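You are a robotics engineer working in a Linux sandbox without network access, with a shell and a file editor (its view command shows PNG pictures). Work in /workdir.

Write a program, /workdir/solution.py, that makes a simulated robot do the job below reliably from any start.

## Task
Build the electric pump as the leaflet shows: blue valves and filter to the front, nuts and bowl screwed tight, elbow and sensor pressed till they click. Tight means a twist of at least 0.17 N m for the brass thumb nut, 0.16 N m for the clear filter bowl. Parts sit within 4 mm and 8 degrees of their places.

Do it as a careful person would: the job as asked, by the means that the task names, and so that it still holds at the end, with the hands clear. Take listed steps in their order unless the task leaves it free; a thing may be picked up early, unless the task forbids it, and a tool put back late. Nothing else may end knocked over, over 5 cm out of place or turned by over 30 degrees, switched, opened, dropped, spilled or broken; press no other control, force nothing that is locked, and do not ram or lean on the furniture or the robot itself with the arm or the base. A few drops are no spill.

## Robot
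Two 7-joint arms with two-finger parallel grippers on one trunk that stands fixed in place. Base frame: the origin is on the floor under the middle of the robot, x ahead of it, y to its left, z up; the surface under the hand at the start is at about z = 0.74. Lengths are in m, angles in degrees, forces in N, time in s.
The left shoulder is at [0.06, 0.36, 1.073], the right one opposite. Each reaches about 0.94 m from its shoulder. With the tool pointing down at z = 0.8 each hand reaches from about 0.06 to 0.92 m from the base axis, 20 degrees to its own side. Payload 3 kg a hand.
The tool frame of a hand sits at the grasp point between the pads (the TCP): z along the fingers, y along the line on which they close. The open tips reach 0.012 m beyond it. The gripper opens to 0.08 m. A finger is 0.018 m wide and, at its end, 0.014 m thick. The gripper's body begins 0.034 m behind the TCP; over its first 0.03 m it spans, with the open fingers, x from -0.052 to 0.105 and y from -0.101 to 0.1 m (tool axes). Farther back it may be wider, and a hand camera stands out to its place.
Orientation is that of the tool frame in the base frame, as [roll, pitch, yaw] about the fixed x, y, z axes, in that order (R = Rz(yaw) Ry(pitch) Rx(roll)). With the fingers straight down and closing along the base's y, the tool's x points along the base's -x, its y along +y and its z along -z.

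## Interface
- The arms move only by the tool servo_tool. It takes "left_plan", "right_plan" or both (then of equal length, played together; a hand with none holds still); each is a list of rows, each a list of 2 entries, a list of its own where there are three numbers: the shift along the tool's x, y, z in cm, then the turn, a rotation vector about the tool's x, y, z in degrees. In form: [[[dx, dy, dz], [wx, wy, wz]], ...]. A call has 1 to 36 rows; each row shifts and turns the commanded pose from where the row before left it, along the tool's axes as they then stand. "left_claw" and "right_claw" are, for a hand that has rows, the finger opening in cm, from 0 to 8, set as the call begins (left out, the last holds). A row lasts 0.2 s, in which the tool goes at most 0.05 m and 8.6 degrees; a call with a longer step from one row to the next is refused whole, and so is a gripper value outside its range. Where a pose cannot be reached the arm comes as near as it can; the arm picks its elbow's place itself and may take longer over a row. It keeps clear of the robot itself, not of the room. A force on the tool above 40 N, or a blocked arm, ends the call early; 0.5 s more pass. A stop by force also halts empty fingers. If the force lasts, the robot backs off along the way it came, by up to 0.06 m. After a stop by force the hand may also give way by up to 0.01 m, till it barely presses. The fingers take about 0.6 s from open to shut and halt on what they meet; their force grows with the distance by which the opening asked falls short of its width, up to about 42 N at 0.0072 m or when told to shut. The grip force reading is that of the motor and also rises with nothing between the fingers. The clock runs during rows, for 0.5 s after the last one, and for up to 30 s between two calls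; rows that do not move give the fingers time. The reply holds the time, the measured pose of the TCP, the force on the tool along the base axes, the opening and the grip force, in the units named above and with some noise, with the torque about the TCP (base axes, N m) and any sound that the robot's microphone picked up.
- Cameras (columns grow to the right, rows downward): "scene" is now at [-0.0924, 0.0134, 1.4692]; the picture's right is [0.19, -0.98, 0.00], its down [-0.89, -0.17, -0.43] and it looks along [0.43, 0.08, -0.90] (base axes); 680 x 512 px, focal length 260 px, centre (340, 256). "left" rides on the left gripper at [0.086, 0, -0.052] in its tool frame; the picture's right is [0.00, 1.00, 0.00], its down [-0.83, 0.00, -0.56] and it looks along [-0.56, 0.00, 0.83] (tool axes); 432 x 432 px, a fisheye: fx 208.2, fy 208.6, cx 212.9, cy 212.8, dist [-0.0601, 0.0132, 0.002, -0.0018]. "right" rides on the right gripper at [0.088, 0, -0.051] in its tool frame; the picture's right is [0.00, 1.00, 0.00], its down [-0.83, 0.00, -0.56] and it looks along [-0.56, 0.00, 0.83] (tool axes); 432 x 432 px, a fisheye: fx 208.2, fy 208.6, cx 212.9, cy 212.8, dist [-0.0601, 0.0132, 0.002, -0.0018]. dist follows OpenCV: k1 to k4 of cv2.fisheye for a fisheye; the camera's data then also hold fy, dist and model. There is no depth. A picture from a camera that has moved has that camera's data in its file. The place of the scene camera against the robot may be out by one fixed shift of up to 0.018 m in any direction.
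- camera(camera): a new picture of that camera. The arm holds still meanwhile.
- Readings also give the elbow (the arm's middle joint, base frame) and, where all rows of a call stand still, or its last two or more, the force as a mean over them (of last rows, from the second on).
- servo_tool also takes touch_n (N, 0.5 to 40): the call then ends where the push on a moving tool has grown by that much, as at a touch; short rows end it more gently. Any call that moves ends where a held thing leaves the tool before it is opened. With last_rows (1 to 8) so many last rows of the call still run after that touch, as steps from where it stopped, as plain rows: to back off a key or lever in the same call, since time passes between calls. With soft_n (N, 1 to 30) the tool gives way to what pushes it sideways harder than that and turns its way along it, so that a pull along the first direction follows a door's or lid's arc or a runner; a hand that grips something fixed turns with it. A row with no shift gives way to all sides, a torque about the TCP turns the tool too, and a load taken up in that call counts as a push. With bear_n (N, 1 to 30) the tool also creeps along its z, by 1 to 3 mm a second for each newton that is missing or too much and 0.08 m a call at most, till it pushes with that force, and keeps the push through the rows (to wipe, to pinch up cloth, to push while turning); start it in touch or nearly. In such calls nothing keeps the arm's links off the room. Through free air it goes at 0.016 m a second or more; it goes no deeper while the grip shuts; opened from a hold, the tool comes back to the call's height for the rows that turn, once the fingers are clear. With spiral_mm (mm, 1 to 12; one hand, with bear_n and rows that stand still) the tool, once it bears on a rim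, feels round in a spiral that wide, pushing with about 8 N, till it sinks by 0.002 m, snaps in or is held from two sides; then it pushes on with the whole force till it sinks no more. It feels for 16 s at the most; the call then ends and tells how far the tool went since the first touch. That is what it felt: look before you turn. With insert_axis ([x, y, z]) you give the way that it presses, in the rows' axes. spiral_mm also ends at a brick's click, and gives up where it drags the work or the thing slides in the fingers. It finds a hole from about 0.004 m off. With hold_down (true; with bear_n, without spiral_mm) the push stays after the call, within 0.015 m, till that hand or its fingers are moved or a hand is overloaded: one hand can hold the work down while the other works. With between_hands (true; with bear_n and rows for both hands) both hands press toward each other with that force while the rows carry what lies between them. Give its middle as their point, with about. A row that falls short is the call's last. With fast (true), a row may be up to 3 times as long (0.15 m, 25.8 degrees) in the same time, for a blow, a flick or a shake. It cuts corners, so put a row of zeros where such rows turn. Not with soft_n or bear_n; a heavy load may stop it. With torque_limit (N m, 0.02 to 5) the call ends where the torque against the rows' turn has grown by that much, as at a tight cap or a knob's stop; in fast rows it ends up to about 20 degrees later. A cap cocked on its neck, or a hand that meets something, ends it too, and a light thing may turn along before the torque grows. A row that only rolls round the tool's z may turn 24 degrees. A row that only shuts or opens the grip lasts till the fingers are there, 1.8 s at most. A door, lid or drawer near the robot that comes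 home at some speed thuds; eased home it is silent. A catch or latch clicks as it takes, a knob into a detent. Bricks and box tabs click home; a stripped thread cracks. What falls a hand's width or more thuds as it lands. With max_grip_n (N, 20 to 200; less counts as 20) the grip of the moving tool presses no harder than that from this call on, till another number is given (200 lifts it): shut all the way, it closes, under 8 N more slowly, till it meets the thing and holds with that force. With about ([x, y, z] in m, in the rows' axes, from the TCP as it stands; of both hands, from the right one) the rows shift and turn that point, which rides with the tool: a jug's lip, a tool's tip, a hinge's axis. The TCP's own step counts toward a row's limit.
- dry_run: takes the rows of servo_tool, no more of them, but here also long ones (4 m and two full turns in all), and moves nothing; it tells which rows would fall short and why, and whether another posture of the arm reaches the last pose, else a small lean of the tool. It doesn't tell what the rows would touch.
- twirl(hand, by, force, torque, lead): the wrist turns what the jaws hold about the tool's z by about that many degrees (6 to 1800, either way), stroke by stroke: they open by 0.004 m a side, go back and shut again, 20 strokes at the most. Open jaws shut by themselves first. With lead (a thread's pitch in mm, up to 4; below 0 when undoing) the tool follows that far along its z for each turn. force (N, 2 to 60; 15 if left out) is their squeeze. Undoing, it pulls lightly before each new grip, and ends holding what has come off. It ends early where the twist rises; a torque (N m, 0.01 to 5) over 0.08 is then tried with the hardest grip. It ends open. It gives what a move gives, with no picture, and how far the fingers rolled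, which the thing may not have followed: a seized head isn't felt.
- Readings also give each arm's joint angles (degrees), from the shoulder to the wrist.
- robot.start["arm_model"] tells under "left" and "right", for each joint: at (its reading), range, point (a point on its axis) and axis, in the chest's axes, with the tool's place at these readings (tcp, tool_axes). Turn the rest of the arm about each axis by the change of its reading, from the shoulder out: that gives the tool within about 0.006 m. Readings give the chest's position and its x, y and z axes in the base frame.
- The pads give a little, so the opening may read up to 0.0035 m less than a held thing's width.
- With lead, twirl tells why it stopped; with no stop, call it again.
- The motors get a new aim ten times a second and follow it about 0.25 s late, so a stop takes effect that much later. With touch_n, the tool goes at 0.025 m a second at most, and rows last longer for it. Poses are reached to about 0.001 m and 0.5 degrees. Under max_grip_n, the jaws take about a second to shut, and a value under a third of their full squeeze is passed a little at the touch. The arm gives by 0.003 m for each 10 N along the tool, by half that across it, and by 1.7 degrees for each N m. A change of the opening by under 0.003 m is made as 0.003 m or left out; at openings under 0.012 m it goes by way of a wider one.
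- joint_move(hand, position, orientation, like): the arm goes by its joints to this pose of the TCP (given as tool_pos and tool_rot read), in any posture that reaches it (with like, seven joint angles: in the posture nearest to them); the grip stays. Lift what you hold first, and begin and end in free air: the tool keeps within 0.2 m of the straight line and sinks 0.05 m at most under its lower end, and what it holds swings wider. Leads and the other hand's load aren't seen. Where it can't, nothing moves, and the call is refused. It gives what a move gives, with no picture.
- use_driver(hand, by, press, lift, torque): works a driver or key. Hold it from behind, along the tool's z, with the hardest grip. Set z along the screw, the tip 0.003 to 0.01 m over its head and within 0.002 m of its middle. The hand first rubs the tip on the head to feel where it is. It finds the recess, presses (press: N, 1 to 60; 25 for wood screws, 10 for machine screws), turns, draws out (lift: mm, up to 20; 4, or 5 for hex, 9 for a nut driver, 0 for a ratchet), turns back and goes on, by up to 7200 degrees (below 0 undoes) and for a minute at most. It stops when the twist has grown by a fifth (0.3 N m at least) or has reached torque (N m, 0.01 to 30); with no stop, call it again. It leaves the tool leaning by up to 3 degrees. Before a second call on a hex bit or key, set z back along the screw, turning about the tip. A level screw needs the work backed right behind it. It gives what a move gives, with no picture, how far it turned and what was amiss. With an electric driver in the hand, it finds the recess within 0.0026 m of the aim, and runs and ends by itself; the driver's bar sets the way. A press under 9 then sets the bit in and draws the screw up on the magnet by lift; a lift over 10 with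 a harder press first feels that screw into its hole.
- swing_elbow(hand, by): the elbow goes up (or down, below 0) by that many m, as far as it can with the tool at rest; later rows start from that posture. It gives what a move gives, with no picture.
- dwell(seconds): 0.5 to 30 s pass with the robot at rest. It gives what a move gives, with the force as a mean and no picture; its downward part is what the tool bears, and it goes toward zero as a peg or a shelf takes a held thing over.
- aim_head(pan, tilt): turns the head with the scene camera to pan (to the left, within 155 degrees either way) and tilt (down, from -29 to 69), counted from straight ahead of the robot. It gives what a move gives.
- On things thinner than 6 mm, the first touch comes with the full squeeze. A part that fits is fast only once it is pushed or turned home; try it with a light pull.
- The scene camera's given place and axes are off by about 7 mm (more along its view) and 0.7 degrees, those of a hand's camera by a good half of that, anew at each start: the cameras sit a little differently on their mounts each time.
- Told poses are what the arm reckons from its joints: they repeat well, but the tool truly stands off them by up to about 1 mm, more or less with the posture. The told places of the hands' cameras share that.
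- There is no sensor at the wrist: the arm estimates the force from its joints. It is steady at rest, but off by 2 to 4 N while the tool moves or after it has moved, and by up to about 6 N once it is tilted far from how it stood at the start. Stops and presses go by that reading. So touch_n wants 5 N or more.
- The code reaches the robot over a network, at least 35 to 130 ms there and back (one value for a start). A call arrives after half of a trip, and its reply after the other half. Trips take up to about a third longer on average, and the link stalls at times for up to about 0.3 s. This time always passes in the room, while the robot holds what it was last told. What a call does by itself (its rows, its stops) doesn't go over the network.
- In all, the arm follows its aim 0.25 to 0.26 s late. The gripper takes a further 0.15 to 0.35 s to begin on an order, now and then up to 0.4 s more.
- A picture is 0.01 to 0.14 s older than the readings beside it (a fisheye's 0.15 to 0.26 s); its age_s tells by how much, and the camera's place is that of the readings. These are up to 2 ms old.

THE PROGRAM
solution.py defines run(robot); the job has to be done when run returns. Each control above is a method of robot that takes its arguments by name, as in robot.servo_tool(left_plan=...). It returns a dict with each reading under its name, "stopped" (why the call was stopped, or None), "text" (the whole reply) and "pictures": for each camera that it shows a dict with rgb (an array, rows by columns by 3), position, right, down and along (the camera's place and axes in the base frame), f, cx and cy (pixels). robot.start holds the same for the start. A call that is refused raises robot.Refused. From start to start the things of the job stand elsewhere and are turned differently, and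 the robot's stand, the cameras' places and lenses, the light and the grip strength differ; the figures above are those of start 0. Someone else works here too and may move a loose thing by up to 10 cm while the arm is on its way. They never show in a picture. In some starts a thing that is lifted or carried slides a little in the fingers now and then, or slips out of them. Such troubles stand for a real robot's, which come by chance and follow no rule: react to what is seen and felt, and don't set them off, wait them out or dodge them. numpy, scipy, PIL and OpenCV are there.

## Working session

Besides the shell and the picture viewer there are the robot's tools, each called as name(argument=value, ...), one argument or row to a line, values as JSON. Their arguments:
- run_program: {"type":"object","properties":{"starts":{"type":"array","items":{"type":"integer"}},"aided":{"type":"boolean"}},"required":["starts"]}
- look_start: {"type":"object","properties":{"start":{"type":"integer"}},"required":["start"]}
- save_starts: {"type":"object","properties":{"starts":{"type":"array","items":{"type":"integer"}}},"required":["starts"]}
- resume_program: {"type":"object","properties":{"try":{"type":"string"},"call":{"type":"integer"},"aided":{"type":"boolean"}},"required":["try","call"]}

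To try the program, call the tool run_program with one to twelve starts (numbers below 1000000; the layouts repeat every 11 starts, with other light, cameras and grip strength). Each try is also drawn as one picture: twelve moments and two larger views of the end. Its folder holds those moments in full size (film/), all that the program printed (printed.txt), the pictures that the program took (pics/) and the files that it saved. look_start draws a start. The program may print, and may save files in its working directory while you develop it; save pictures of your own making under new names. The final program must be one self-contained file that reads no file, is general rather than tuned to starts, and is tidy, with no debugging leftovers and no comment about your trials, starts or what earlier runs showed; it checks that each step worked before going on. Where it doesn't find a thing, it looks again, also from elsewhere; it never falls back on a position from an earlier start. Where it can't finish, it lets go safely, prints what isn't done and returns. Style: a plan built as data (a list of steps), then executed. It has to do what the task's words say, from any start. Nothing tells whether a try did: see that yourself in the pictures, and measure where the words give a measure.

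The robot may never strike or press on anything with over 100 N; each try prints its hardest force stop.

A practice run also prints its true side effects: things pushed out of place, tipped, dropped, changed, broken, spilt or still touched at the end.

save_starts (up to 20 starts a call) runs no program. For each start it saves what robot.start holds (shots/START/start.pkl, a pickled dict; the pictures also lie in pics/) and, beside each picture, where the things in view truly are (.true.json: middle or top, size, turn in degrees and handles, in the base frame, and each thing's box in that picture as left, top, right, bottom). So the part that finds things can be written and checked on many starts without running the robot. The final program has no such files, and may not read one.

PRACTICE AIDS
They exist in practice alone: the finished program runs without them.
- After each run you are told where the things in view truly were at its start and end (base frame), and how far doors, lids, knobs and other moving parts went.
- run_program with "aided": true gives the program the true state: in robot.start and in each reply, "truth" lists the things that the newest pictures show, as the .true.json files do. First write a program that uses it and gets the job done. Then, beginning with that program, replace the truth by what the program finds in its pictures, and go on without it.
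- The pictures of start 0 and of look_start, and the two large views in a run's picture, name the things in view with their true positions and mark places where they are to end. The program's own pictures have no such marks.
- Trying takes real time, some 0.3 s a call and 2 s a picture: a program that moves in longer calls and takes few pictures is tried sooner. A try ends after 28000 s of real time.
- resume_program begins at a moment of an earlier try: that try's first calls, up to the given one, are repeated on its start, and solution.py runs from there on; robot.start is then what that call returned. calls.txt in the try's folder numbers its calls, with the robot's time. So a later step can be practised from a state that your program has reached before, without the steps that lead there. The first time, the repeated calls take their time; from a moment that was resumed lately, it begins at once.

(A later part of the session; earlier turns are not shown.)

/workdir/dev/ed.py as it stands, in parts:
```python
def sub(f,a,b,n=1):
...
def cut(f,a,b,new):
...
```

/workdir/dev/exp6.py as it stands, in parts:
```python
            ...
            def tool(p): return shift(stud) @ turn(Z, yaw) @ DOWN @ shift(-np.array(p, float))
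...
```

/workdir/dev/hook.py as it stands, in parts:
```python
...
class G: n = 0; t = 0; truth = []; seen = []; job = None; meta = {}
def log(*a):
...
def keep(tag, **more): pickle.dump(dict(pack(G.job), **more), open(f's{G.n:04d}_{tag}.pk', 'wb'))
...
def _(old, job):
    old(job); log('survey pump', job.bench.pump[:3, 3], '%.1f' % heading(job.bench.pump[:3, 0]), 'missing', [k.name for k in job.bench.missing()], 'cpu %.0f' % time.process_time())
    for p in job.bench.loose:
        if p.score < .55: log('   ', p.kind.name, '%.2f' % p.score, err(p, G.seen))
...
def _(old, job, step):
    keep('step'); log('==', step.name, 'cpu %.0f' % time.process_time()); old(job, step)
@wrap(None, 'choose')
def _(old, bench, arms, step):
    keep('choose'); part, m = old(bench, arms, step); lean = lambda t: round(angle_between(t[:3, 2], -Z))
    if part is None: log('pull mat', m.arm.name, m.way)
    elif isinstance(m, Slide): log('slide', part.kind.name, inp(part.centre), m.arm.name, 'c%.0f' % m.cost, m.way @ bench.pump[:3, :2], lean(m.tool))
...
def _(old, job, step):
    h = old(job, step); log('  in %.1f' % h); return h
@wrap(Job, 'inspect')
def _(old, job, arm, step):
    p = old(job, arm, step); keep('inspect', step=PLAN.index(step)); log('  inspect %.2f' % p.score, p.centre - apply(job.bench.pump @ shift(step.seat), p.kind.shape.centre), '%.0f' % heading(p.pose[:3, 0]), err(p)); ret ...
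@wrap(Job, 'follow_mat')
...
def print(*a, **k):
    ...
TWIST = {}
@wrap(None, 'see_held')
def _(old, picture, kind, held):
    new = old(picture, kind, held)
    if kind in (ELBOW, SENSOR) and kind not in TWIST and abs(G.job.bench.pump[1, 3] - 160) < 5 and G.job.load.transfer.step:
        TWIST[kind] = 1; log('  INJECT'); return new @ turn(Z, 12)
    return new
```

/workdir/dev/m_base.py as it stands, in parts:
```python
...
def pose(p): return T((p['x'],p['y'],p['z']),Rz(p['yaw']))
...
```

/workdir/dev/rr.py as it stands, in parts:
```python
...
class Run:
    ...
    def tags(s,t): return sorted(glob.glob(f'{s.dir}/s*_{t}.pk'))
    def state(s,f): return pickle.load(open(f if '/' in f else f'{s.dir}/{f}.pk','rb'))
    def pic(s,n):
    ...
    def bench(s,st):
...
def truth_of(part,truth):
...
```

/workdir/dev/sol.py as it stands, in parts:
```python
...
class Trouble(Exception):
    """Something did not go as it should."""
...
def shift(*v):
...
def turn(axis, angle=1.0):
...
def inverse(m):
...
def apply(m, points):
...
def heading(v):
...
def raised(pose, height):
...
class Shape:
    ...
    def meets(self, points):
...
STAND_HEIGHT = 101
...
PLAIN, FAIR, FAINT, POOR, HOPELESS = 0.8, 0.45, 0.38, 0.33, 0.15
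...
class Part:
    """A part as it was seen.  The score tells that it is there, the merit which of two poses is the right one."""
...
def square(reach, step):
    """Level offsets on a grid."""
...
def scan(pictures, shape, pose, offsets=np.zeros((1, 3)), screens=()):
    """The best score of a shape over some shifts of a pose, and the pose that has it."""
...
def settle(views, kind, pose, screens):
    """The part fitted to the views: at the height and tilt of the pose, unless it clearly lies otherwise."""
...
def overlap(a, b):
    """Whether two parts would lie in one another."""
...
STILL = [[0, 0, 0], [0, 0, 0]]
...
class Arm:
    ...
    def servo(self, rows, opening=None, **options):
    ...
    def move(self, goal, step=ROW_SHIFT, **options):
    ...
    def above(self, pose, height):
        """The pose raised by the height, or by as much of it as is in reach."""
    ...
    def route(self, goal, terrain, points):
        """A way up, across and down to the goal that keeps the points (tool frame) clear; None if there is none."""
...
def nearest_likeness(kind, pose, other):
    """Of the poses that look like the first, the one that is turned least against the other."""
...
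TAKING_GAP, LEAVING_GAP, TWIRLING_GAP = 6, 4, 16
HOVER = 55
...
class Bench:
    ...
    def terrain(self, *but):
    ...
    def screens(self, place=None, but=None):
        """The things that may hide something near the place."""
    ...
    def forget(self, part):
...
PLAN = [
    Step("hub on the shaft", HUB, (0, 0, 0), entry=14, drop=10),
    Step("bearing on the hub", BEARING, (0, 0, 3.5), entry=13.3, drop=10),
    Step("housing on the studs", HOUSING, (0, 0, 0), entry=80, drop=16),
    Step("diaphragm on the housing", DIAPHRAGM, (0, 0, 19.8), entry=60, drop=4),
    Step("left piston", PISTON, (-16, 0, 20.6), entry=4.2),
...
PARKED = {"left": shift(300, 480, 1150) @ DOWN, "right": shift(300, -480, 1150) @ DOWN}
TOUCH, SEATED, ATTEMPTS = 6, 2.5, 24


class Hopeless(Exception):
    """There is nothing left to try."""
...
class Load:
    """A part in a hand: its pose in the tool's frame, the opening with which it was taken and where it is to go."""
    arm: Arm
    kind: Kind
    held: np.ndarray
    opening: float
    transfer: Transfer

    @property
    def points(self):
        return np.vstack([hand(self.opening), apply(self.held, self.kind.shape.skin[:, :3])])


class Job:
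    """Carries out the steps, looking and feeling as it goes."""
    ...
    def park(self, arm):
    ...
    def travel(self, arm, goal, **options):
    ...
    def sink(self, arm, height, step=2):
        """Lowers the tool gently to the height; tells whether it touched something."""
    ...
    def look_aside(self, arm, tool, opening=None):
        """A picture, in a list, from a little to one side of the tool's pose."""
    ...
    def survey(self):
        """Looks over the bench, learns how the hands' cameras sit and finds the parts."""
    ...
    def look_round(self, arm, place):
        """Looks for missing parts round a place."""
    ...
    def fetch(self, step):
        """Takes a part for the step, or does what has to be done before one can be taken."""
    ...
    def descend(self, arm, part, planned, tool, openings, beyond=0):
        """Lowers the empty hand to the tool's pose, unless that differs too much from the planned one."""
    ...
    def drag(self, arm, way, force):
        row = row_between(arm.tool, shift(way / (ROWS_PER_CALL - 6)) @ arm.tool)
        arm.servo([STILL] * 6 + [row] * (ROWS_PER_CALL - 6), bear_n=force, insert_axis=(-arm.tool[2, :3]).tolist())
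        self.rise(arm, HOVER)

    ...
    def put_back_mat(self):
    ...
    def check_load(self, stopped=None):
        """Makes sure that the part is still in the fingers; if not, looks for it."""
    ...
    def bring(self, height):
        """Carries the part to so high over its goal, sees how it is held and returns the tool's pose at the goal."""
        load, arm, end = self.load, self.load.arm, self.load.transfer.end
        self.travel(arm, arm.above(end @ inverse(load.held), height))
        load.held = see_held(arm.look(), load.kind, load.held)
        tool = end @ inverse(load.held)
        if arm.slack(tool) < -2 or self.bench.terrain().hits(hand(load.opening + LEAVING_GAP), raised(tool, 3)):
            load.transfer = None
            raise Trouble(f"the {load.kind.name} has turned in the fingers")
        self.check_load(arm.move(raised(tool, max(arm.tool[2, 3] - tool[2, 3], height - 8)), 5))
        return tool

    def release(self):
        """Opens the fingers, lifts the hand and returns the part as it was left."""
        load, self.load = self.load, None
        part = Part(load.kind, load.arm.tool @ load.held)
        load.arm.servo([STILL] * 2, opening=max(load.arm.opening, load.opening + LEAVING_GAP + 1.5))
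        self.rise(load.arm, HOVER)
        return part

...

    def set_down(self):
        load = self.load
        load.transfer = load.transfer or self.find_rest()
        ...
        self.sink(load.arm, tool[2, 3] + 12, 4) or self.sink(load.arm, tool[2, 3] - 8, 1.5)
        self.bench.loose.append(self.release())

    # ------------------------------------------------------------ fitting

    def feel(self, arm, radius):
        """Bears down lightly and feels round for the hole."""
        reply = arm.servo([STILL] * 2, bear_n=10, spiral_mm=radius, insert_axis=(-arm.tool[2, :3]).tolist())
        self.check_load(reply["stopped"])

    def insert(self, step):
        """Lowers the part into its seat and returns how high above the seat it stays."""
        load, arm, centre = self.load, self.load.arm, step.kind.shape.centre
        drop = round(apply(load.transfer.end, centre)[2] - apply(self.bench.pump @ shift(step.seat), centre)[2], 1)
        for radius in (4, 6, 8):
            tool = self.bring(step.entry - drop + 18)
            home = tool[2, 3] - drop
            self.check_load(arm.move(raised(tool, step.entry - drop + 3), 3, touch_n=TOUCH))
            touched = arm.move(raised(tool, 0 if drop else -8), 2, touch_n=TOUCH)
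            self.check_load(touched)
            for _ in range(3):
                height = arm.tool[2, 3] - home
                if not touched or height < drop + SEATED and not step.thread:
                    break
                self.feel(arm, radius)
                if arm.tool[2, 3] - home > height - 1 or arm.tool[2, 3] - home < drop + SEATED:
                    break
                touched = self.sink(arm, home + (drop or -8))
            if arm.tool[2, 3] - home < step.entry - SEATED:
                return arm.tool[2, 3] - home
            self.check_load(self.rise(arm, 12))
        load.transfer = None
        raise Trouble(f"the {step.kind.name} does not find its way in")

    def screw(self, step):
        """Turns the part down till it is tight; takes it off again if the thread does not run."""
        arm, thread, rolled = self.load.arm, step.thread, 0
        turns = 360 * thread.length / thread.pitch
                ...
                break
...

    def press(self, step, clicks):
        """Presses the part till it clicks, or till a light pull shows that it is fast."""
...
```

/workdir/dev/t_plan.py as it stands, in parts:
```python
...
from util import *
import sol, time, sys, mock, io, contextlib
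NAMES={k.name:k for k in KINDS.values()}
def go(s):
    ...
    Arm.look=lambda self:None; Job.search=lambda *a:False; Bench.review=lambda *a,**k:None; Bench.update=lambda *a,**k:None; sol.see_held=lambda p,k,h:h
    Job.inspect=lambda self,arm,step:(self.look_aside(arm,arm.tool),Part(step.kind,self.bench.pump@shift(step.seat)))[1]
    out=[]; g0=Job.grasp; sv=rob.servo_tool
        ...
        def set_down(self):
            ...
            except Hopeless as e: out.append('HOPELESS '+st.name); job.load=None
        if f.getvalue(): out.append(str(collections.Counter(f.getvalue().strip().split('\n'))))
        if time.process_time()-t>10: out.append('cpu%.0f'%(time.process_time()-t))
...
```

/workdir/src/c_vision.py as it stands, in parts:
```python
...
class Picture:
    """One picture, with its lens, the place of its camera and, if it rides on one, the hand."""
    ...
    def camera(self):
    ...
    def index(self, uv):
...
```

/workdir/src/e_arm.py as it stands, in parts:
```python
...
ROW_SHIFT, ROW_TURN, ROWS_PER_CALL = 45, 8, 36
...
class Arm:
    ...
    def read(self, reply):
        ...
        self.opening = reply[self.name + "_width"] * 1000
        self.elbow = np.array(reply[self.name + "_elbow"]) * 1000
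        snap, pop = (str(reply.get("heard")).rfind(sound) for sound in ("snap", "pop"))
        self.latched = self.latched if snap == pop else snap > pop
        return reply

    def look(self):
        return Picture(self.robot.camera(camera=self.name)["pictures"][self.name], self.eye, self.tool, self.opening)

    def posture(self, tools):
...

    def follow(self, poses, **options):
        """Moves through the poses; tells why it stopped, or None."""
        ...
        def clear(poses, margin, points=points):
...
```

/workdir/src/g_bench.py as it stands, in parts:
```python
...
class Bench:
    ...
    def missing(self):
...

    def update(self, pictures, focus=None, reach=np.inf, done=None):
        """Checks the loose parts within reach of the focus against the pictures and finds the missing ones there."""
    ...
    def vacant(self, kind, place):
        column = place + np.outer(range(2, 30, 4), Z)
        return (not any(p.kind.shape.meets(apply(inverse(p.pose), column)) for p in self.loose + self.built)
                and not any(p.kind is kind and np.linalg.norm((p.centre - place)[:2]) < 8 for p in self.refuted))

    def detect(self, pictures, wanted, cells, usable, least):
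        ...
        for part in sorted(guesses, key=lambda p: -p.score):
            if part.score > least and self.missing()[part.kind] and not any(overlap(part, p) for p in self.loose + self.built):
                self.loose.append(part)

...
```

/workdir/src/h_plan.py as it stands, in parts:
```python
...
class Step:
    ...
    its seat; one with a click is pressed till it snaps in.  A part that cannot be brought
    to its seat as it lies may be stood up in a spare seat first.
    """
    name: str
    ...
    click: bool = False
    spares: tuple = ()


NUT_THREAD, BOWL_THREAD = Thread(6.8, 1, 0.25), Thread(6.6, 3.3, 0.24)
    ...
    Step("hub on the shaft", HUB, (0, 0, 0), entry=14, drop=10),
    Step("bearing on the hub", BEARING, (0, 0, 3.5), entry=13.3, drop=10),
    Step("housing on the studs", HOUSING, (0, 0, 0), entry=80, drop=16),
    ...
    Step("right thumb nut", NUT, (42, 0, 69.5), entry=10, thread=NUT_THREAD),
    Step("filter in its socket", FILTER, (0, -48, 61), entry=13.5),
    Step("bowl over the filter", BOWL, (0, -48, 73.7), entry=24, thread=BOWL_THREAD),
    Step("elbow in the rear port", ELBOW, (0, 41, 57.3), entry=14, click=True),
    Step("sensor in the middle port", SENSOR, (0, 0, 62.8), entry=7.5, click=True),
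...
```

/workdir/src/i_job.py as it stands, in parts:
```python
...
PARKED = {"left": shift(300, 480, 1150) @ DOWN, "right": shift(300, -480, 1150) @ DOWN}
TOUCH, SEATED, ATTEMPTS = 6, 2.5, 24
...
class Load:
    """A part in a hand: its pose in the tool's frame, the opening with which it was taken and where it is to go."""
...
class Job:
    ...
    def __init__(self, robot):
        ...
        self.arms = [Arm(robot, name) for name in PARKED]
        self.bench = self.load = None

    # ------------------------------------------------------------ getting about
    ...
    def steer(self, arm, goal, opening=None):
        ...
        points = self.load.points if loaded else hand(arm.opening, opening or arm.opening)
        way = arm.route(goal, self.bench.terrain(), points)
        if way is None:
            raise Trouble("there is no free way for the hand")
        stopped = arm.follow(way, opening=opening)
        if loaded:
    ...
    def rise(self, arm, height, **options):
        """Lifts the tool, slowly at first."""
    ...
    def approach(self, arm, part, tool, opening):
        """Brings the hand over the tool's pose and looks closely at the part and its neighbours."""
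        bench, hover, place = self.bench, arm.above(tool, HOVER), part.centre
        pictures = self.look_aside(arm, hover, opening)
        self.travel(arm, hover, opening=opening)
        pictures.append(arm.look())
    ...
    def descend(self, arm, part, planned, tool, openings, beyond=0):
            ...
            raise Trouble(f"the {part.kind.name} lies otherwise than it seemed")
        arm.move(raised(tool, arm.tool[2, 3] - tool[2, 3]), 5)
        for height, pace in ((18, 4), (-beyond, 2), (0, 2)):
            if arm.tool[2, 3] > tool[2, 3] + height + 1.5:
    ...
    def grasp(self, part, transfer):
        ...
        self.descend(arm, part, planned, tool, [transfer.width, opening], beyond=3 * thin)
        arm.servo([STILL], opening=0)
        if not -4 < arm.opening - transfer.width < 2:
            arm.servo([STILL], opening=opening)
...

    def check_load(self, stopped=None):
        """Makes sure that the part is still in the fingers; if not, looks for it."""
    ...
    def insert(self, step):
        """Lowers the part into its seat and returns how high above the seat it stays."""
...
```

```bash
cd /workdir/dev && cat > t_ins.py <<'EOF'
from rr import *
import sys, multiprocessing as mp
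def look(views,kind,seat,entry,screens,click):
    offsets=np.vstack([square(1,1)+Z*h for h in np.arange(4.5,entry+3,1.5)])
    spins=np.arange(-180/kind.turns,180/kind.turns,10) if click else [0]
    rough=[scan(views,kind.shape,seat@turn(Z,s),square(1,1),screens) for s in spins]
    best=max(rough,key=lambda r:r[0])
    seated=settle(views,kind,best[1],screens)
    high=settle(views,kind,scan(views,kind.shape,seat,offsets,screens)[1],screens)
    return seated,high,rough
def go(name):
    R=Run(name); out=[]
    for f in R.tags('inspect'):
        st=R.state(f); n=int(os.path.basename(f)[1:5]); step=PLAN[st['step']]; b=R.bench(st)
        ns=[k for k in sorted(R.meta) if n-7<=k<=n][-2:]; views=[R.pic(k) for k in ns]
        seat=b.pump@shift(step.seat); screens=b.screens(seat[:3,3])
        s,h,rough=look(views,step.kind,seat,step.entry,screens,step.click)
        c=apply(seat,step.kind.shape.centre)
        s2,h2,_=look(views,step.kind,raised(seat,-6),step.entry,screens,False)
        t=truth_of(s,views[0].truth+views[-1].truth)
        line=f"{name[-3:]} {step.kind.name[:9]:9s} n{len(views)} S {s.score:.2f}/{s.merit:.2f} d{np.linalg.norm(s.centre-c):.1f} H {h.score:.2f}/{h.merit:.2f} d{np.linalg.norm(h.centre-c):.1f} | fake S {s2.merit:.2f} d{np.linalg.norm(s2.centre-c+6*Z):.1f} H {h2.merit:.2f} d{np.linalg.norm(h2.centre-c+6*Z):.1f}"
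        if step.click:
            line+=f" yaw {heading(s.pose[:3,0]):.0f}/{t['yaw'] if t else None} "+' '.join('%d'%(100*r[0]) for r in rough[::1 if step.kind.turns==2 else 2])
        out.append((st['step'],step.kind.name,s.score,s.merit,np.linalg.norm(s.centre-c),h.merit,np.linalg.norm(h.centre-c),s2.merit,np.linalg.norm(s2.centre-c+6*Z),h2.merit,np.linalg.norm(h2.centre-c+6*Z),line))
    return out
if __name__=='__main__':
    with mp.Pool(2) as P: res=sum(P.map(go,[f'019_start{s}' for s in (418,419,421,422,423,424,425,427,428)],1),[])
    pickle.dump(res,open('/tmp/ins.pk','wb'))
    for k in dict.fromkeys(r[1] for r in sorted(res)):
        rs=[r for r in res if r[1]==k]; a=np.array([r[2:11] for r in rs])
        print(f'{k:11s} n{len(rs):2d} score min {a[:,0].min():.2f} med {np.median(a[:,0]):.2f} | d max {a[:,2].max():.1f} | H-S (far H only)',np.sort((a[:,3]-a[:,1])[a[:,4]>3.5])[-3:].round(2),'| fake: H-S',np.sort((a[:,7]-a[:,5]))[:3].round(2),'dS',np.sort(a[:,6])[-2:].round(1))
    for r in res:
        if r[0]>=16: print(r[-1])
EOF
export OMP_NUM_THREADS=1 OPENBLAS_NUM_THREADS=1; time python3 t_ins.py
```

```text
hub         n 9 score min 0.74 med 0.80 | d max 1.8 | H-S (far H only) [-0.1  -0.04] | fake: H-S [0.03 0.03 0.05] dS [4.9 4.9]
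bearing     n 8 score min 0.56 med 0.60 | d max 2.2 | H-S (far H only) [0.01 0.06 0.06] | fake: H-S [0.06 0.08 0.11] dS [1.8 1.9]
housing     n 8 score min 0.70 med 0.82 | d max 1.5 | H-S (far H only) [] | fake: H-S [0.07 0.09 0.36] dS [6.5 6.6]
diaphragm   n 8 score min 0.78 med 0.86 | d max 2.4 | H-S (far H only) [-0.11] | fake: H-S [-0.01 -0.    0.07] dS [6.5 6.6]
piston      n17 score min 0.70 med 0.88 | d max 2.9 | H-S (far H only) [-0.15] | fake: H-S [-0.    0.04  0.07] dS [6.6 7. ]
valve plate n 8 score min 0.72 med 0.89 | d max 2.6 | H-S (far H only) [] | fake: H-S [0.09 0.1  0.14] dS [6.5 8.4]
red valve   n15 score min 0.60 med 0.66 | d max 2.7 | H-S (far H only) [0.   0.03 0.07] | fake: H-S [-0.08 -0.05 -0.05] dS [3.8 4.1]
blue valve  n13 score min 0.66 med 0.70 | d max 2.4 | H-S (far H only) [-0.02  0.    0.06] | fake: H-S [-0.09 -0.08 -0.04] dS [3.8 4.3]
pump head   n 6 score min 0.72 med 0.78 | d max 3.0 | H-S (far H only) [0.01] | fake: H-S [0.29 0.3  0.39] dS [1.8 3.9]
filter      n 8 score min 0.25 med 0.36 | d max 4.5 | H-S (far H only) [0.03 0.05 0.05] | fake: H-S [0.12 0.14 0.15] dS [3.2 3.6]
elbow       n14 score min 0.46 med 0.57 | d max 3.4 | H-S (far H only) [-0.42 -0.38 -0.23] | fake: H-S [0.09 0.16 0.27] dS [3.6 5.5]
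sensor      n13 score min 0.58 med 0.63 | d max 2.2 | H-S (far H only) [-0.07 -0.04 -0.03] | fake: H-S [0.13 0.21 0.23] dS [3.5 5.5]
418 elbow     n2 S 0.60/1.06 d3.3 H 0.50/1.01 d3.0 | fake S 0.52 d2.3 H 0.88 d6.2 yaw -101/None 32 34 35 30 38 36 36 39 48 46 37 31 31 29 27 24 27 30
418 elbow     n2 S 0.56/1.00 d3.4 H 0.43/0.87 d3.0 | fake S 0.50 d2.4 H 0.94 d8.0 yaw -101/None 29 29 27 28 34 30 30 36 43 38 31 33 32 28 25 26 20 28
418 elbow     n2 S 0.61/1.08 d3.3 H 0.50/0.98 d2.9 | fake S 0.51 d2.1 H 0.86 d6.2 yaw -101/None 35 34 32 34 39 31 36 41 51 45 37 35 36 35 31 30 27 31
418 sensor    n2 S 0.72/1.20 d0.8 H 0.74/1.17 d4.7 | fake S 1.05 d5.5 H 1.18 d9.1 yaw -104/None 61 60 61 60 62 64 69 72 73 71 64 61 61 60 59 58 57 56
418 sensor    n2 S 0.70/1.17 d1.1 H 0.71/1.10 d4.7 | fake S 0.94 d3.5 H 1.17 d6.1 yaw -91/None 57 60 61 61 61 62 64 67 68 71 70 66 62 61 59 61 59 58
419 elbow     n2 S 0.46/0.86 d1.3 H 0.32/0.71 d1.2 | fake S 0.44 d2.0 H 0.86 d6.1 yaw -91/-91.0 17 16 19 19 22 22 25 28 32 45 28 24 22 19 15 14 16 16
419 sensor    n2 S 0.62/1.02 d0.3 H 0.59/0.96 d4.6 | fake S 0.77 d1.5 H 1.02 d6.0 yaw -81/-82.0 52 53 52 52 50 50 51 53 57 61 60 57 55 53 51 51 52 51
419 sensor    n2 S 0.58/0.99 d1.0 H 0.60/0.95 d4.6 | fake S 0.81 d2.3 H 1.02 d7.5 yaw -94/-92.0 50 53 49 48 45 47 56 59 59 60 58 54 49 48 47 48 50 50
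422 elbow     n2 S 0.57/1.00 d2.4 H 0.35/0.62 d4.6 | fake S 0.42 d1.0 H 0.80 d6.0 yaw -102/-103.0 29 29 28 26 33 32 31 40 46 44 30 29 26 27 24 28 26 26
422 elbow     n2 S 0.57/1.00 d2.7 H 0.38/0.78 d1.6 | fake S 0.47 d1.3 H 0.78 d6.0 yaw -102/-103.0 31 32 26 27 36 31 34 37 48 40 35 36 34 30 32 26 26 29
422 elbow     n2 S 0.60/1.05 d3.0 H 0.32/0.59 d4.9 | fake S 0.46 d3.6 H 0.82 d6.2 yaw -102/-103.0 32 32 27 27 35 32 33 38 47 41 33 35 31 29 27 24 28 28
422 sensor    n2 S 0.69/1.15 d1.9 H 0.58/1.04 d2.4 | fake S 0.72 d3.1 H 1.13 d7.6 yaw -103/79.0 54 54 51 51 52 55 58 65 68 63 55 53 53 52 50 51 52 52
422 sensor    n2 S 0.66/1.14 d2.2 H 0.56/1.05 d2.5 | fake S 0.74 d2.7 H 1.09 d9.2 yaw -90/92.0 54 54 53 53 54 51 54 56 60 64 63 55 54 51 52 52 50 52
423 elbow     n2 S 0.50/0.91 d1.3 H 0.26/0.49 d4.9 | fake S 0.45 d2.6 H 0.91 d6.1 yaw -90/-90.0 27 27 22 20 17 16 18 14 19 48 17 23 28 28 28 31 26 30
423 sensor    n2 S 0.60/1.06 d1.0 H 0.48/0.95 d0.7 | fake S 0.67 d0.7 H 1.06 d6.1 yaw -84/94.0 51 50 52 53 48 44 46 49 56 61 60 56 52 48 46 46 48 50
423 sensor    n2 S 0.63/1.08 d0.8 H 0.59/0.98 d5.2 | fake S 0.74 d1.1 H 1.04 d4.5 yaw -93/89.0 53 53 54 52 48 45 47 51 60 61 57 53 51 48 47 47 48 48
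423 sensor    n2 S 0.60/1.06 d0.3 H 0.52/0.98 d1.0 | fake S 0.74 d3.3 H 1.07 d7.5 yaw -90/92.0 52 53 55 52 50 45 49 53 59 61 60 58 53 49 47 50 49 52
425 elbow     n2 S 0.50/0.87 d2.4 H 0.20/0.45 d4.6 | fake S 0.52 d2.8 H 0.90 d5.0 yaw -99/-99.0 20 22 21 19 26 24 26 31 35 38 26 25 20 18 16 17 21 20
425 elbow     n2 S 0.50/0.91 d2.5 H 0.36/0.68 d5.1 | fake S 0.59 d3.3 H 0.75 d6.1 yaw -100/-99.0 23 25 23 22 28 24 27 30 36 36 29 29 27 21 24 21 20 21
425 elbow     n2 S 0.55/0.97 d2.4 H 0.43/0.86 d2.2 | fake S 0.87 d5.5 H 0.96 d6.4 yaw -100/-99.0 26 30 25 24 30 25 30 34 39 39 32 31 29 22 25 22 22 23
425 sensor    n2 S 0.64/1.06 d1.6 H 0.52/0.93 d1.9 | fake S 0.72 d2.3 H 1.04 d7.6 yaw -96/None 52 54 52 52 49 52 55 61 63 62 57 54 50 50 49 49 51 50
425 sensor    n2 S 0.67/1.11 d1.5 H 0.55/0.98 d2.0 | fake S 0.73 d2.2 H 1.10 d7.6 yaw -89/None 54 53 53 52 53 52 56 58 64 67 63 59 54 53 53 53 52 55
428 elbow     n2 S 0.62/1.06 d1.4 H 0.37/0.78 d1.2 | fake S 0.55 d2.6 H 0.86 d7.6 yaw -101/-102.0 32 33 32 31 34 35 37 41 51 44 39 33 31 30 26 29 29 30
428 elbow     n2 S 0.59/1.00 d1.7 H 0.30/0.67 d0.8 | fake S 0.55 d0.8 H 0.82 d7.5 yaw -103/-102.0 29 30 27 28 33 27 34 38 50 38 37 35 30 29 28 25 28 28
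428 elbow     n2 S 0.61/1.06 d1.7 H 0.40/0.79 d0.4 | fake S 0.53 d0.5 H 0.86 d6.0 yaw -103/-102.0 31 32 29 29 35 30 34 39 50 39 36 36 32 29 27 27 28 28
428 sensor    n2 S 0.59/1.03 d1.3 H 0.55/0.93 d4.7 | fake S 0.59 d1.9 H 1.04 d7.6 yaw -112/67.0 55 50 49 51 56 57 59 61 61 54 50 51 51 52 51 51 51 55
428 sensor    n2 S 0.59/1.04 d1.6 H 0.57/0.96 d4.6 | fake S 0.76 d3.5 H 1.04 d7.6 yaw -92/89.0 51 52 49 46 46 44 49 51 55 57 55 51 49 47 48 48 48 50
real	0m45.980s
user	1m22.067s
sys	0m0.499s
```

```bash
cd /workdir/dev && cat > t_ins2.py <<'EOF'
from t_ins import *
def go(name):
    R=Run(name); out=[]
    for f in R.tags('inspect'):
        st=R.state(f); n=int(os.path.basename(f)[1:5]); k=st['step']
        for j in ([k+1] if k+1<len(PLAN) and k!=11 else [14] if k==11 else []):
            step=PLAN[j]; b=R.bench(st); b.built.append(Part(PLAN[k].kind,b.pump@shift(PLAN[k].seat)))
            if step.thread: continue
            ns=[k for k in sorted(R.meta) if n-7<=k<=n][-2:]; views=[R.pic(k) for k in ns]
            seat=b.pump@shift(step.seat); screens=b.screens(seat[:3,3])
            s,h,rough=look(views,step.kind,seat,step.entry,screens,step.click)
            out.append((step.kind.name,s.score,h.score))
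    return out
if __name__=='__main__':
    with mp.Pool(2) as P: res=sum(P.map(go,[f'019_start{s}' for s in (418,419,421,422,423,424,425,427,428)],1),[])
    for k in dict.fromkeys(r[0] for r in res):
        a=np.array([r[1:] for r in res if r[0]==k]); print(f'{k:12s}',len(a),np.sort(a[:,0])[-4:].round(2),np.sort(a[:,1])[-4:].round(2))
EOF
export OMP_NUM_THREADS=1 OPENBLAS_NUM_THREADS=1; time python3 t_ins2.py
```

```text
bearing      9 [0.11 0.13 0.14 0.15] [0.06 0.07 0.12 0.14]
housing      8 [0.29 0.31 0.31 0.33] [0.25 0.27 0.29 0.29]
diaphragm    8 [0.43 0.46 0.46 0.47] [0.28 0.29 0.33 0.34]
piston       17 [-0.27 -0.27 -0.26 -0.25] [-0.29 -0.26 -0.25 -0.24]
valve plate  8 [-0.16 -0.16 -0.15 -0.1 ] [-0.12 -0.11 -0.1  -0.05]
red valve    16 [0.46 0.47 0.49 0.57] [0.27 0.32 0.43 0.45]
blue valve   14 [0.49 0.5  0.51 0.53] [0.12 0.15 0.44 0.45]
pump head    6 [-0.21 -0.12 -0.11 -0.04] [-0.19 -0.16 -0.15 -0.07]
filter       6 [-0.1  -0.09 -0.06 -0.02] [-0.08 -0.08 -0.05 -0.02]
sensor       14 [-0.23 -0.23 -0.22 -0.22] [-0.21 -0.2  -0.2  -0.2 ]
real	0m26.514s
user	0m48.057s
sys	0m0.332s
```

```bash
cd /workdir && cat > /tmp/e1.py <<'EOF'
import sys; sys.path.insert(0,'/workdir/dev')
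from ed import *
J='src/i_job.py'
sub(J,'''        self.bench = self.load = None
''','''        self.bench = self.load = self.aim = None
''')
sub(J,'''        way = arm.route(goal, self.bench.terrain(), points)
        if way is None:
            raise Trouble("there is no free way for the hand")
''','''        terrain = self.bench.terrain()
        way = arm.route(goal, terrain, points)
        if way is None:
            if arm.route(PARKED[arm.name], terrain, points) is None:
                arm.move(shift(-30, 0, 50) @ arm.tool, 3, touch_n=TOUCH + 2)
            raise Trouble("there is no free way for the hand")
''')
sub(J,'''        bench, hover, place = self.bench, arm.above(tool, HOVER), part.centre
        pictures''','''        bench, hover, place = self.bench, arm.above(tool, HOVER), part.centre
        self.aim = arm, tool
        pictures''')
sub(J,'''        arm.move(raised(tool, arm.tool[2, 3] - tool[2, 3]), 5)
        for height''','''        part.views = []
        arm.move(raised(tool, arm.tool[2, 3] - tool[2, 3]), 5)
        for height''')
cut(J,'''        arm.servo([STILL], opening=0)
        if not -4''','''    def check_load''','''        self.shut(part, start, transfer)

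    def shut(self, part, pose, transfer):
        """Shuts the fingers on the part, which has this pose."""
        arm, opening = transfer.arm, transfer.arm.opening
        arm.servo([STILL], opening=0)
        if not -4 < arm.opening - transfer.width < 2:
            arm.servo([STILL], opening=opening)
            self.rise(arm, HOVER)
            part.misses += 1
            if part.misses > 1:
                self.bench.forget(part)
            raise Trouble(f"the fingers missed the {part.kind.name}")
        held = inverse(arm.tool) @ pose
        held[1, 3] = inverse(transfer.grip)[1, 3]
        self.bench.loose.remove(part)
        self.load = Load(arm, part.kind, held, arm.opening, transfer)

''')
EOF
cat dev/ed.py
```

```text
def sub(f,a,b,n=1):
    f='/workdir/'+f; s=open(f).read(); assert s.count(a)>=1,(f,a); assert n is None or s.count(a)==n,(f,a,s.count(a)); open(f,'w').write(s.replace(a,b))
def cut(f,a,b,new):
    "replace from marker a up to (not including) marker b; b=None: to the end"
    f='/workdir/'+f; s=open(f).read(); i=s.index(a); j=len(s) if b is None else s.index(b,i+1); open(f,'w').write(s[:i]+new+s[j:])
```

```bash
cd /workdir && for d in runs/018_* runs/019_*; do sed -n '/== elbow/,/== sensor/p' $d/log.txt | grep "bear_n': [123]0\|  in " | cut -c1-110 | sed "s/^/${d: -3} /"; done; grep -rn "snap" runs/013_start318/printed.txt | head
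```

```text
403 386 1312s   in 1.7
403 387 1314s     servo {'bear_n': 20} z 932.1 w 20.8 [ 0.   4.3 17.9]  snap 
408 428 1374s     servo {'bear_n': 10, 'spiral_mm': 4} z 935.0 w 21.0 [-1.5 -0.4  0.2] it sank and bears again, or
408 428 1374s   in 1.5
408 429 1376s     servo {'bear_n': 20} z 934.7 w 21.0 [-6.   1.6 19.9]   
408 430 1378s     servo {'bear_n': 30} z 932.7 w 21.0 [-14.4   3.   29.4]  snap 
411 392 1239s     servo {'bear_n': 10, 'spiral_mm': 4} z 937.5 w 20.9 [-1.4  0.2  1.4] it sank and bears again, or
411 394 1258s     servo {'bear_n': 10, 'spiral_mm': 4} z 936.6 w 20.9 [-6.8  2.6  9.3]   
411 396 1265s     servo {'bear_n': 10, 'spiral_mm': 4} z 937.1 w 20.9 [ 2.  -0.5  0.7] it sank and bears again, or
411 396 1265s   in 5.4
411 397 1267s     servo {'bear_n': 20} z 936.1 w 20.9 [-1.9  2.1 19.7]   
411 398 1270s     servo {'bear_n': 30} z 935.3 w 20.9 [-6.8  4.7 29.7]  snap 
414 380 1246s   in 1.7
414 381 1249s     servo {'bear_n': 20} z 933.3 w 20.9 [-3.5  3.4 22.1]  snap 
418 538 1703s     servo {'bear_n': 10, 'spiral_mm': 4} z 932.5 w 21.1 [-0.5  0.9  0.8] it sank and bears again, or
418 538 1703s   in 1.2
418 539 1706s     servo {'bear_n': 20} z 932.2 w 21.1 [-7.2  3.9 20.4]   
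418 540 1708s     servo {'bear_n': 30} z 931.2 w 20.7 [-10.3   5.   28.9]  snap 
419 449 1410s     servo {'bear_n': 10, 'spiral_mm': 4} z 931.4 w 21.3 [  0.5 -14.3   8.4]   
419 449 1410s   in -0.2
419 450 1412s     servo {'bear_n': 20} z 931.0 w 21.3 [ -4.1 -13.1  19.9]   
419 451 1414s     servo {'bear_n': 30} z 930.2 w 21.3 [ -7.4 -12.9  30.5]  snap 
422 438 1373s   in 1.9
422 439 1375s     servo {'bear_n': 20} z 934.4 w 20.9 [-6.9  2.2 19.7]   
422 440 1377s     servo {'bear_n': 30} z 933.1 w 20.9 [-14.1   4.8  29.9]  snap 
423 491 1705s   in 0.6
423 492 1707s     servo {'bear_n': 20} z 934.4 w 21.1 [-12.1  -4.2  21. ]   
423 493 1709s     servo {'bear_n': 30} z 933.4 w 21.1 [-14.4  -5.6  30.4]  snap 
425 410 1285s     servo {'bear_n': 10, 'spiral_mm': 4} z 931.5 w 20.7 [-0.6  4.7 10.4]   
425 410 1285s   in -0.2
425 411 1287s     servo {'bear_n': 20} z 931.4 w 20.7 [-3.1  5.9 20. ]   
425 412 1289s     servo {'bear_n': 30} z 930.5 w 20.7 [-7.9  9.6 28.6]  snap 
428 462 1402s     servo {'bear_n': 10, 'spiral_mm': 4} z 932.1 w 21.0 [-0.7 -2.   1.7] it sank and bears again, or
428 462 1402s   in -0.2
428 463 1404s     servo {'bear_n': 20} z 931.8 w 21.0 [-5.7  0.  19.8]   
428 464 1406s     servo {'bear_n': 30} z 931.0 w 21.0 [-9.8  3.1 28.8]  snap 
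10:     ['heard: snap'] [-0.07, 0.07, -0.21] {'heard': 'snap'}
19:     ['heard: snap'] [0.04, 0.14, -0.16] {'heard': 'snap'}
```

```bash
cd /workdir && cat >> /tmp/e1.py <<'EOF'
sub(J,'''TOUCH, SEATED, ATTEMPTS = 6, 2.5, 24
''','''# The force of a touch; how high a part may stay over its seat; how far it may be turned there, and be twisted at a time.
TOUCH, SEATED, ALIGNED, TWIST = 6, 2.5, 4, 24
ATTEMPTS = 40
''')
sub(J,'''    transfer: Transfer

''','''    transfer: Transfer
    setbacks: int = 0

''')
sub(J,'''        self.travel(arm, arm.above(end @ inverse(load.held), height))
''','''        self.aim = arm, end @ inverse(load.held)
        self.travel(arm, arm.above(end @ inverse(load.held), height))
''')
sub(J,'''        """Opens the fingers, lifts the hand and returns the part as it was left."""
        load, self.load = self.load, None
        part = Part(load.kind, load.arm.tool @ load.held)
''','''        """Opens the fingers, lifts the hand and returns the part, which is loose again."""
        load, self.load = self.load, None
        part = Part(load.kind, load.arm.tool @ load.held)
        self.bench.loose.append(part)
''')
sub(J,'''        self.bench.loose.append(self.release())
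''','''        self.release()
''')
cut(J,'''    def feel(self''','''    def screw(self''','''    def feel(self, arm, radius):
        """Bears down lightly and feels round for the hole; tells whether the part is caught in it."""
        stopped = arm.bear([STILL] * 2, 10, spiral_mm=radius)
        self.check_load(stopped)
        return "two sides" in (stopped or "")

    def insert(self, step):
        """Lowers the part into its seat, feeling for the way in wherever it stays too high."""
        load, arm, centre = self.load, self.load.arm, step.kind.shape.centre
        drop = round(apply(load.transfer.end, centre)[2] - apply(self.seat(step), centre)[2], 1)
        sure = -np.inf if step.thread else drop + min(SEATED, step.entry - 3.5)
        for radius in (4, 6, 8):
            tool = self.bring(step.entry - drop + 18)
            home, caught = tool[2, 3] - drop, False
            self.check_load(arm.move(raised(tool, step.entry - drop + 3), 3, touch_n=TOUCH))
            touched = arm.move(raised(tool, 0 if drop else -8), 2, touch_n=TOUCH)
            self.check_load(touched)
            for _ in range(3):
                height = arm.tool[2, 3] - home
                if not touched or height < sure:
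                    break
                caught = self.feel(arm, radius)
                if not drop + SEATED < arm.tool[2, 3] - home < height - 1:
                    break
                touched = self.sink(arm, home + (drop or -8))
            if arm.tool[2, 3] - home < step.entry + (1 if caught else -SEATED):
                return
            self.check_load(self.rise(arm, 12))
        load.transfer = None
        raise Trouble(f"the {step.kind.name} does not find its way in")

''')
cut(J,'''    def press(self''',None,'''    def press(self, step):
        """Presses the part till it clicks, or till a light pull shows that it is fast."""
        arm = self.load.arm
        for force in (20, 30):
            if not arm.latched:
                arm.bear([STILL] * 8, force)
        if not arm.latched:
            arm.move(raised(arm.tool, -12), 0.5, touch_n=36)
        if not arm.latched:
            arm.bear([STILL] * 8, 1)
            if not arm.move(raised(arm.tool, 8), 1, touch_n=12):
                raise Trouble(f"the {step.kind.name} does not click")
            arm.bear([STILL] * 8, 20)
            arm.latched = True

    def inspect(self, arm, part, step):
        """How the part sits after the hand has let go of it: in its seat, unless it is clearly seen higher up."""
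        kind, seat = step.kind, self.seat(step)
        views, screens = [arm.look()] + self.look_aside(arm, arm.tool), self.bench.screens(seat[:3, 3], part)
        spins = range(0, 360 // kind.turns, 10) if step.click else [0]
        lifts = np.vstack([square(1, 1) + Z * height for height in np.arange(4.5, step.entry + 3, 1.5)])
        _, low = max((scan(views, kind.shape, seat @ turn(Z, spin), square(1, 1), screens) for spin in spins), key=lambda r: r[0])
        seated, high = (settle(views, kind, pose, screens) for pose in (low, scan(views, kind.shape, low, lifts, screens)[1]))
        return high if high.merit > seated.merit + 0.08 else seated

    def confirm(self, arm, part, seen, step):
        """Makes sure that the part is in its seat; if it does not show well there, that it is not somewhere near instead."""
        bench, offset = self.bench, seen.pose[:3, 3] - self.seat(step)[:3, 3]
        if seen.score < step.shows:
            bench.forget(part)
            self.look_round(arm, part.centre)
            if seen.score < HOPELESS - 0.05 or not bench.missing()[step.kind]:
                raise Trouble(f"the {step.kind.name} did not stay in its seat")
            bench.loose.append(part)
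        elif seen.score > FAIR and np.linalg.norm(offset) > 4:
            part.pose = seen.pose
            raise Trouble(f"the {step.kind.name} does not sit right")

    def click_in(self, step):
        """Presses the part home, but not before it is seen to point the right way: it can hardly be turned afterwards."""
        arm, transfer, seat, tool = self.load.arm, self.load.transfer, self.seat(step), self.load.arm.tool
        opening = transfer.width + TAKING_GAP
        for may_twist in [True] * 4 + [False] * 3:
            part = self.release()
            seen = self.inspect(arm, part, step)
            if not arm.latched:
                self.confirm(arm, part, seen, step)
            part.pose = nearest_likeness(step.kind, seen.pose, transfer.end)
            error = heading((inverse(transfer.end) @ part.pose)[:3, 0])
            if abs(error) > TWIST and not arm.latched:
                raise Trouble(f"the {step.kind.name} points the wrong way")
            twist = np.clip(error, -TWIST, TWIST) if may_twist and abs(error) > ALIGNED else 0
            if arm.latched and not twist:
                return
            way = [seat @ turn(Z, twist * t) @ inverse(seat) @ tool for t in np.linspace(0.5, -0.5, 11)]
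            self.travel(arm, arm.above(way[0], HOVER), opening=opening)
            self.descend(arm, part, way[0], way[0], [opening])
            self.shut(part, part.pose, transfer)
            if twist:
                arm.follow(way[1:], torque_limit=0.8)
            else:
                self.press(step)
        raise Trouble(f"the {step.kind.name} does not stay clicked in")

    def fit(self, step):
        """Fits the part that the hand holds, makes sure that it sits and returns it."""
        arm, seat = self.load.arm, self.seat(step)
        arm.latched = False
        self.insert(step)
        if step.click:
            try:
                self.click_in(step)
            except Trouble:
                if self.load or not arm.latched:
                    raise
            part = next(p for p in self.bench.loose if p.kind is step.kind)
        elif step.thread:
            self.screw(step)
            part, seat = self.release(), raised(seat, -step.thread.length)
        else:
            part = self.release()
            self.confirm(arm, part, self.inspect(arm, part, step), step)
        part.pose = seat
        return part

    # ------------------------------------------------------------ step by step

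    def carry_out(self, step):
        for arm in self.arms:
            arm.setbacks.clear()
        for _ in range(ATTEMPTS):
            goal, self.aim = self.load and self.load.transfer and self.load.transfer.step, None
            try:
                if self.load is None:
                    self.fetch(step)
                elif goal is None:
                    self.set_down()
                elif goal is step:
                    return self.bench.build_in(self.fit(step))
                else:
                    self.fit(goal)
            except (Trouble, self.robot.Refused) as trouble:
                print(f"{step.name}: {trouble}")
                self.note_setback()
        raise Hopeless("too many setbacks")

    def note_setback(self):
        """Sees to it that what has gone wrong is not tried the same way for ever."""
        if self.aim:
            arm, tool = self.aim
            arm.setbacks.append(tool)
        if self.load:
            self.load.setbacks += 1
            if self.load.setbacks > 1:
                self.load.transfer = None

    def withdraw(self):
        """Sets down what is still held, puts the mat back and takes the hands away."""
        for _ in range(3):
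            with contextlib.suppress(Trouble, self.robot.Refused):
                if self.load:
                    self.load.transfer = None
                    self.set_down()
        with contextlib.suppress(Trouble, self.robot.Refused):
            if self.load:
                self.sink(self.load.arm, self.bench.pump[2, 3] - STAND_HEIGHT)
                self.release()
        if self.bench:
            self.put_back_mat()
            for arm in self.arms * 2:
                with contextlib.suppress(Trouble, self.robot.Refused):
                    self.park(arm)


def run(robot):
    job, steps = Job(robot), collections.deque(PLAN)
    try:
        job.survey()
        while steps:
            job.carry_out(steps[0])
            steps.popleft()
    except Exception as reason:
        print(f"Stopped: {reason}.  Not done: {'; '.join(step.name for step in steps)}.")
    else:
        print("The pump is built.")
    job.withdraw()
''')
sub(J,'''    # ------------------------------------------------------------ fitting

''','''    # ------------------------------------------------------------ fitting

    def seat(self, step):
        return self.bench.pump @ shift(step.seat)

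''')
sub(J,'''        arm.servo([STILL] * 6 + [row] * (ROWS_PER_CALL - 6), bear_n=force, insert_axis=(-arm.tool[2, :3]).tolist())
''','''        arm.bear([STILL] * 6 + [row] * (ROWS_PER_CALL - 6), force)
''')
A='src/e_arm.py'
sub(A,'''        self.elbow = np.array(reply[self.name + "_elbow"]) * 1000
        snap, pop''','''        self.elbow = np.array(reply[self.name + "_elbow"]) * 1000
        return self.hear(reply)

    def hear(self, reply):
        """Keeps track of whether the last sound was that of a part snapping in or of one popping out."""
        snap, pop''')
sub(A,'''        return Picture(self.robot.camera(camera=self.name)["pictures"][self.name], self.eye, self.tool, self.opening)
''','''        reply = self.hear(self.robot.camera(camera=self.name))
        return Picture(reply["pictures"][self.name], self.eye, self.tool, self.opening)
''')
sub(A,'''    def follow(self, poses''','''    def bear(self, rows, force, **options):
        """Plays the rows while pushing straight down; tells why it stopped, or None."""
        return self.servo(rows, bear_n=force, insert_axis=(-self.tool[2, :3]).tolist(), **options)["stopped"]

    def follow(self, poses''')
B='src/g_bench.py'
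sub(B,'''    def update(self, pictures''','''    def is_refuted(self, kind, place):
        return any(p.kind is kind and np.linalg.norm((p.centre - place)[:2]) < 8 for p in self.refuted)

    def build_in(self, part):
        self.loose.remove(part)
        self.built.append(part)

    def update(self, pictures''')
sub(B,'''        return (not any(p.kind.shape.meets(apply(inverse(p.pose), column)) for p in self.loose + self.built)
                and not any(p.kind is kind and np.linalg.norm((p.centre - place)[:2]) < 8 for p in self.refuted))
''','''        taken = any(p.kind.shape.meets(apply(inverse(p.pose), column)) for p in self.loose + self.built)
        return not taken and not self.is_refuted(kind, place)
''')
sub(B,'''            if part.score > least and self.missing()[part.kind] and not any(overlap(part, p) for p in self.loose + self.built):
''','''            if (part.score > least and self.missing()[part.kind] and not self.is_refuted(part.kind, part.centre)
                    and not any(overlap(part, p) for p in self.loose + self.built)):
''')
P='src/h_plan.py'
sub(P,'''    to its seat as it lies may be stood up in a spare seat first.
''','''    to its seat as it lies may be stood up in a spare seat first.  In its seat a part shows
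    with at least the given score.
''')
sub(P,'''    spares: tuple = ()
''','''    spares: tuple = ()
    shows: float = 0.56
''')
sub(P,'entry=13.3, drop=10)','entry=13.3, drop=10, shows=0.35)')
sub(P,'entry=13.5)','entry=13.5, shows=0.15)')
sub(P,'click=True)','click=True, shows=0.3)',2)
H='dev/hook.py'
sub(H,'''    keep('step'); log('==', step.name, 'cpu %.0f' % time.process_time()); old(job, step)
''','''    keep('step'); log('==', step.name, 'cpu %.0f' % time.process_time())
    try: old(job, step)
    except Hopeless: raise
    except Exception: log(traceback.format_exc()); raise
''')
sub(H,'''    old(job); log('survey pump\'''','''    try: old(job)
    except Exception: log(traceback.format_exc()); raise
    log('survey pump\'''')
sub(H,'''    h = old(job, step); log('  in %.1f' % h); return h
''','''    old(job, step); l = job.load; c = step.kind.shape.centre; log('  in %.1f' % (apply(l.arm.tool @ l.held, c) - apply(job.seat(step), c))[2])
''')
sub(H,'''def _(old, job, arm, step):
    p = old(job, arm, step); keep('inspect', step=PLAN.index(step));''','''def _(old, job, arm, part, step):
    p = old(job, arm, part, step); keep('inspect', step=[s.name for s in PLAN].index(step.name), seat=step.seat);''')
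sub(H,"abs(G.job.bench.pump[1, 3] - 160) < 5 and","INJECT and abs(G.job.bench.pump[1, 3] - 160) < 5 and")
sub(H,"TWIST = {}","TWIST = {}; INJECT = True")
T='dev/t_plan.py'
sub(T,"Job.inspect=lambda self,arm,step:","Job.inspect=lambda self,arm,part,step:")
EOF
python3 /tmp/e1.py && python3 build.py --lib && cd dev && export OMP_NUM_THREADS=1 OPENBLAS_NUM_THREADS=1 && time timeout 570 python3 t_plan.py 2 0
```

```text
/workdir/dev/sol.py:1082: UserWarning: Gimbal lock detected. Setting third angle to zero since it is not possible to uniquely determine all angles.
  return self.read(self.robot.servo_tool(**options))

real	9m30.013s
user	0m1.026s
sys	0m0.106s
```

```bash
cd /workdir/dev && pkill -f t_plan.py; sed -i 's/^        if f.getvalue(): out.append/        if os.environ.get("V"): print(s%11, st.name, "%.0f"%(time.process_time()-t), out[-3:], f.getvalue()[-200:], flush=True)\n        if f.getvalue(): out.append/; s/^import sol, time, sys, mock/import os, sol, time, sys, mock/' t_plan.py && export OMP_NUM_THREADS=1 OPENBLAS_NUM_THREADS=1 && (V=1 timeout 200 python3 t_plan.py 2 0 2>&1 | cut -c1-260); pkill -f t_plan.py; uptime
```

```text
0 hub on the shaft 6 ['hubR3(0,0)'] 
2 hub on the shaft 7 ['hubR9(40,40)'] 
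0 bearing on the hub 21 ['hubR3(0,0)', 'beaR6(0,0)'] 
0 housing on the studs 5 ['beaR6(0,0)', 'cpu21', 'houL15(50,50)'] 
0 diaphragm on the housing 9 ['cpu21', 'houL15(50,50)', 'diaL5(10,10)'] 
0 left piston 9 ['houL15(50,50)', 'diaL5(10,10)', 'pisL5(0,0)'] 
0 right piston 5 ['pisL5(0,0)', 'pisR20(40,40)>[   4. -116.]', 'pisR5(0,0)'] 
0 valve plate, blue rings to the front 2 ['pisR20(40,40)>[   4. -116.]', 'pisR5(0,0)', 'plaR5(0,0)'] 
0 left red valve 8 ['pisR5(0,0)', 'plaR5(0,0)', 'valL4(0,0)'] 
0 right red valve 4 ['plaR5(0,0)', 'valL4(0,0)', 'valL4(0,0)'] 
0 left blue valve 6 ['valL4(0,0)', 'valL4(0,0)', 'valL4(0,0)'] 
/workdir/dev/sol.py:1082: UserWarning: Gimbal lock detected. Setting third angle to zero since it is not possible to uniquely determine all angles.
  return self.read(self.robot.servo_tool(**options))
0 right blue valve 3 ['valL4(0,0)', 'valL4(0,0)', 'valL17(11,90)'] 
0 pump head, filter socket to the front 6 ['valL4(0,0)', 'valL17(11,90)', 'heaL3(10,10)'] 
 17:24:43 up  7:38,  0 users,  load average: 2.00, 1.87, 1.38
```

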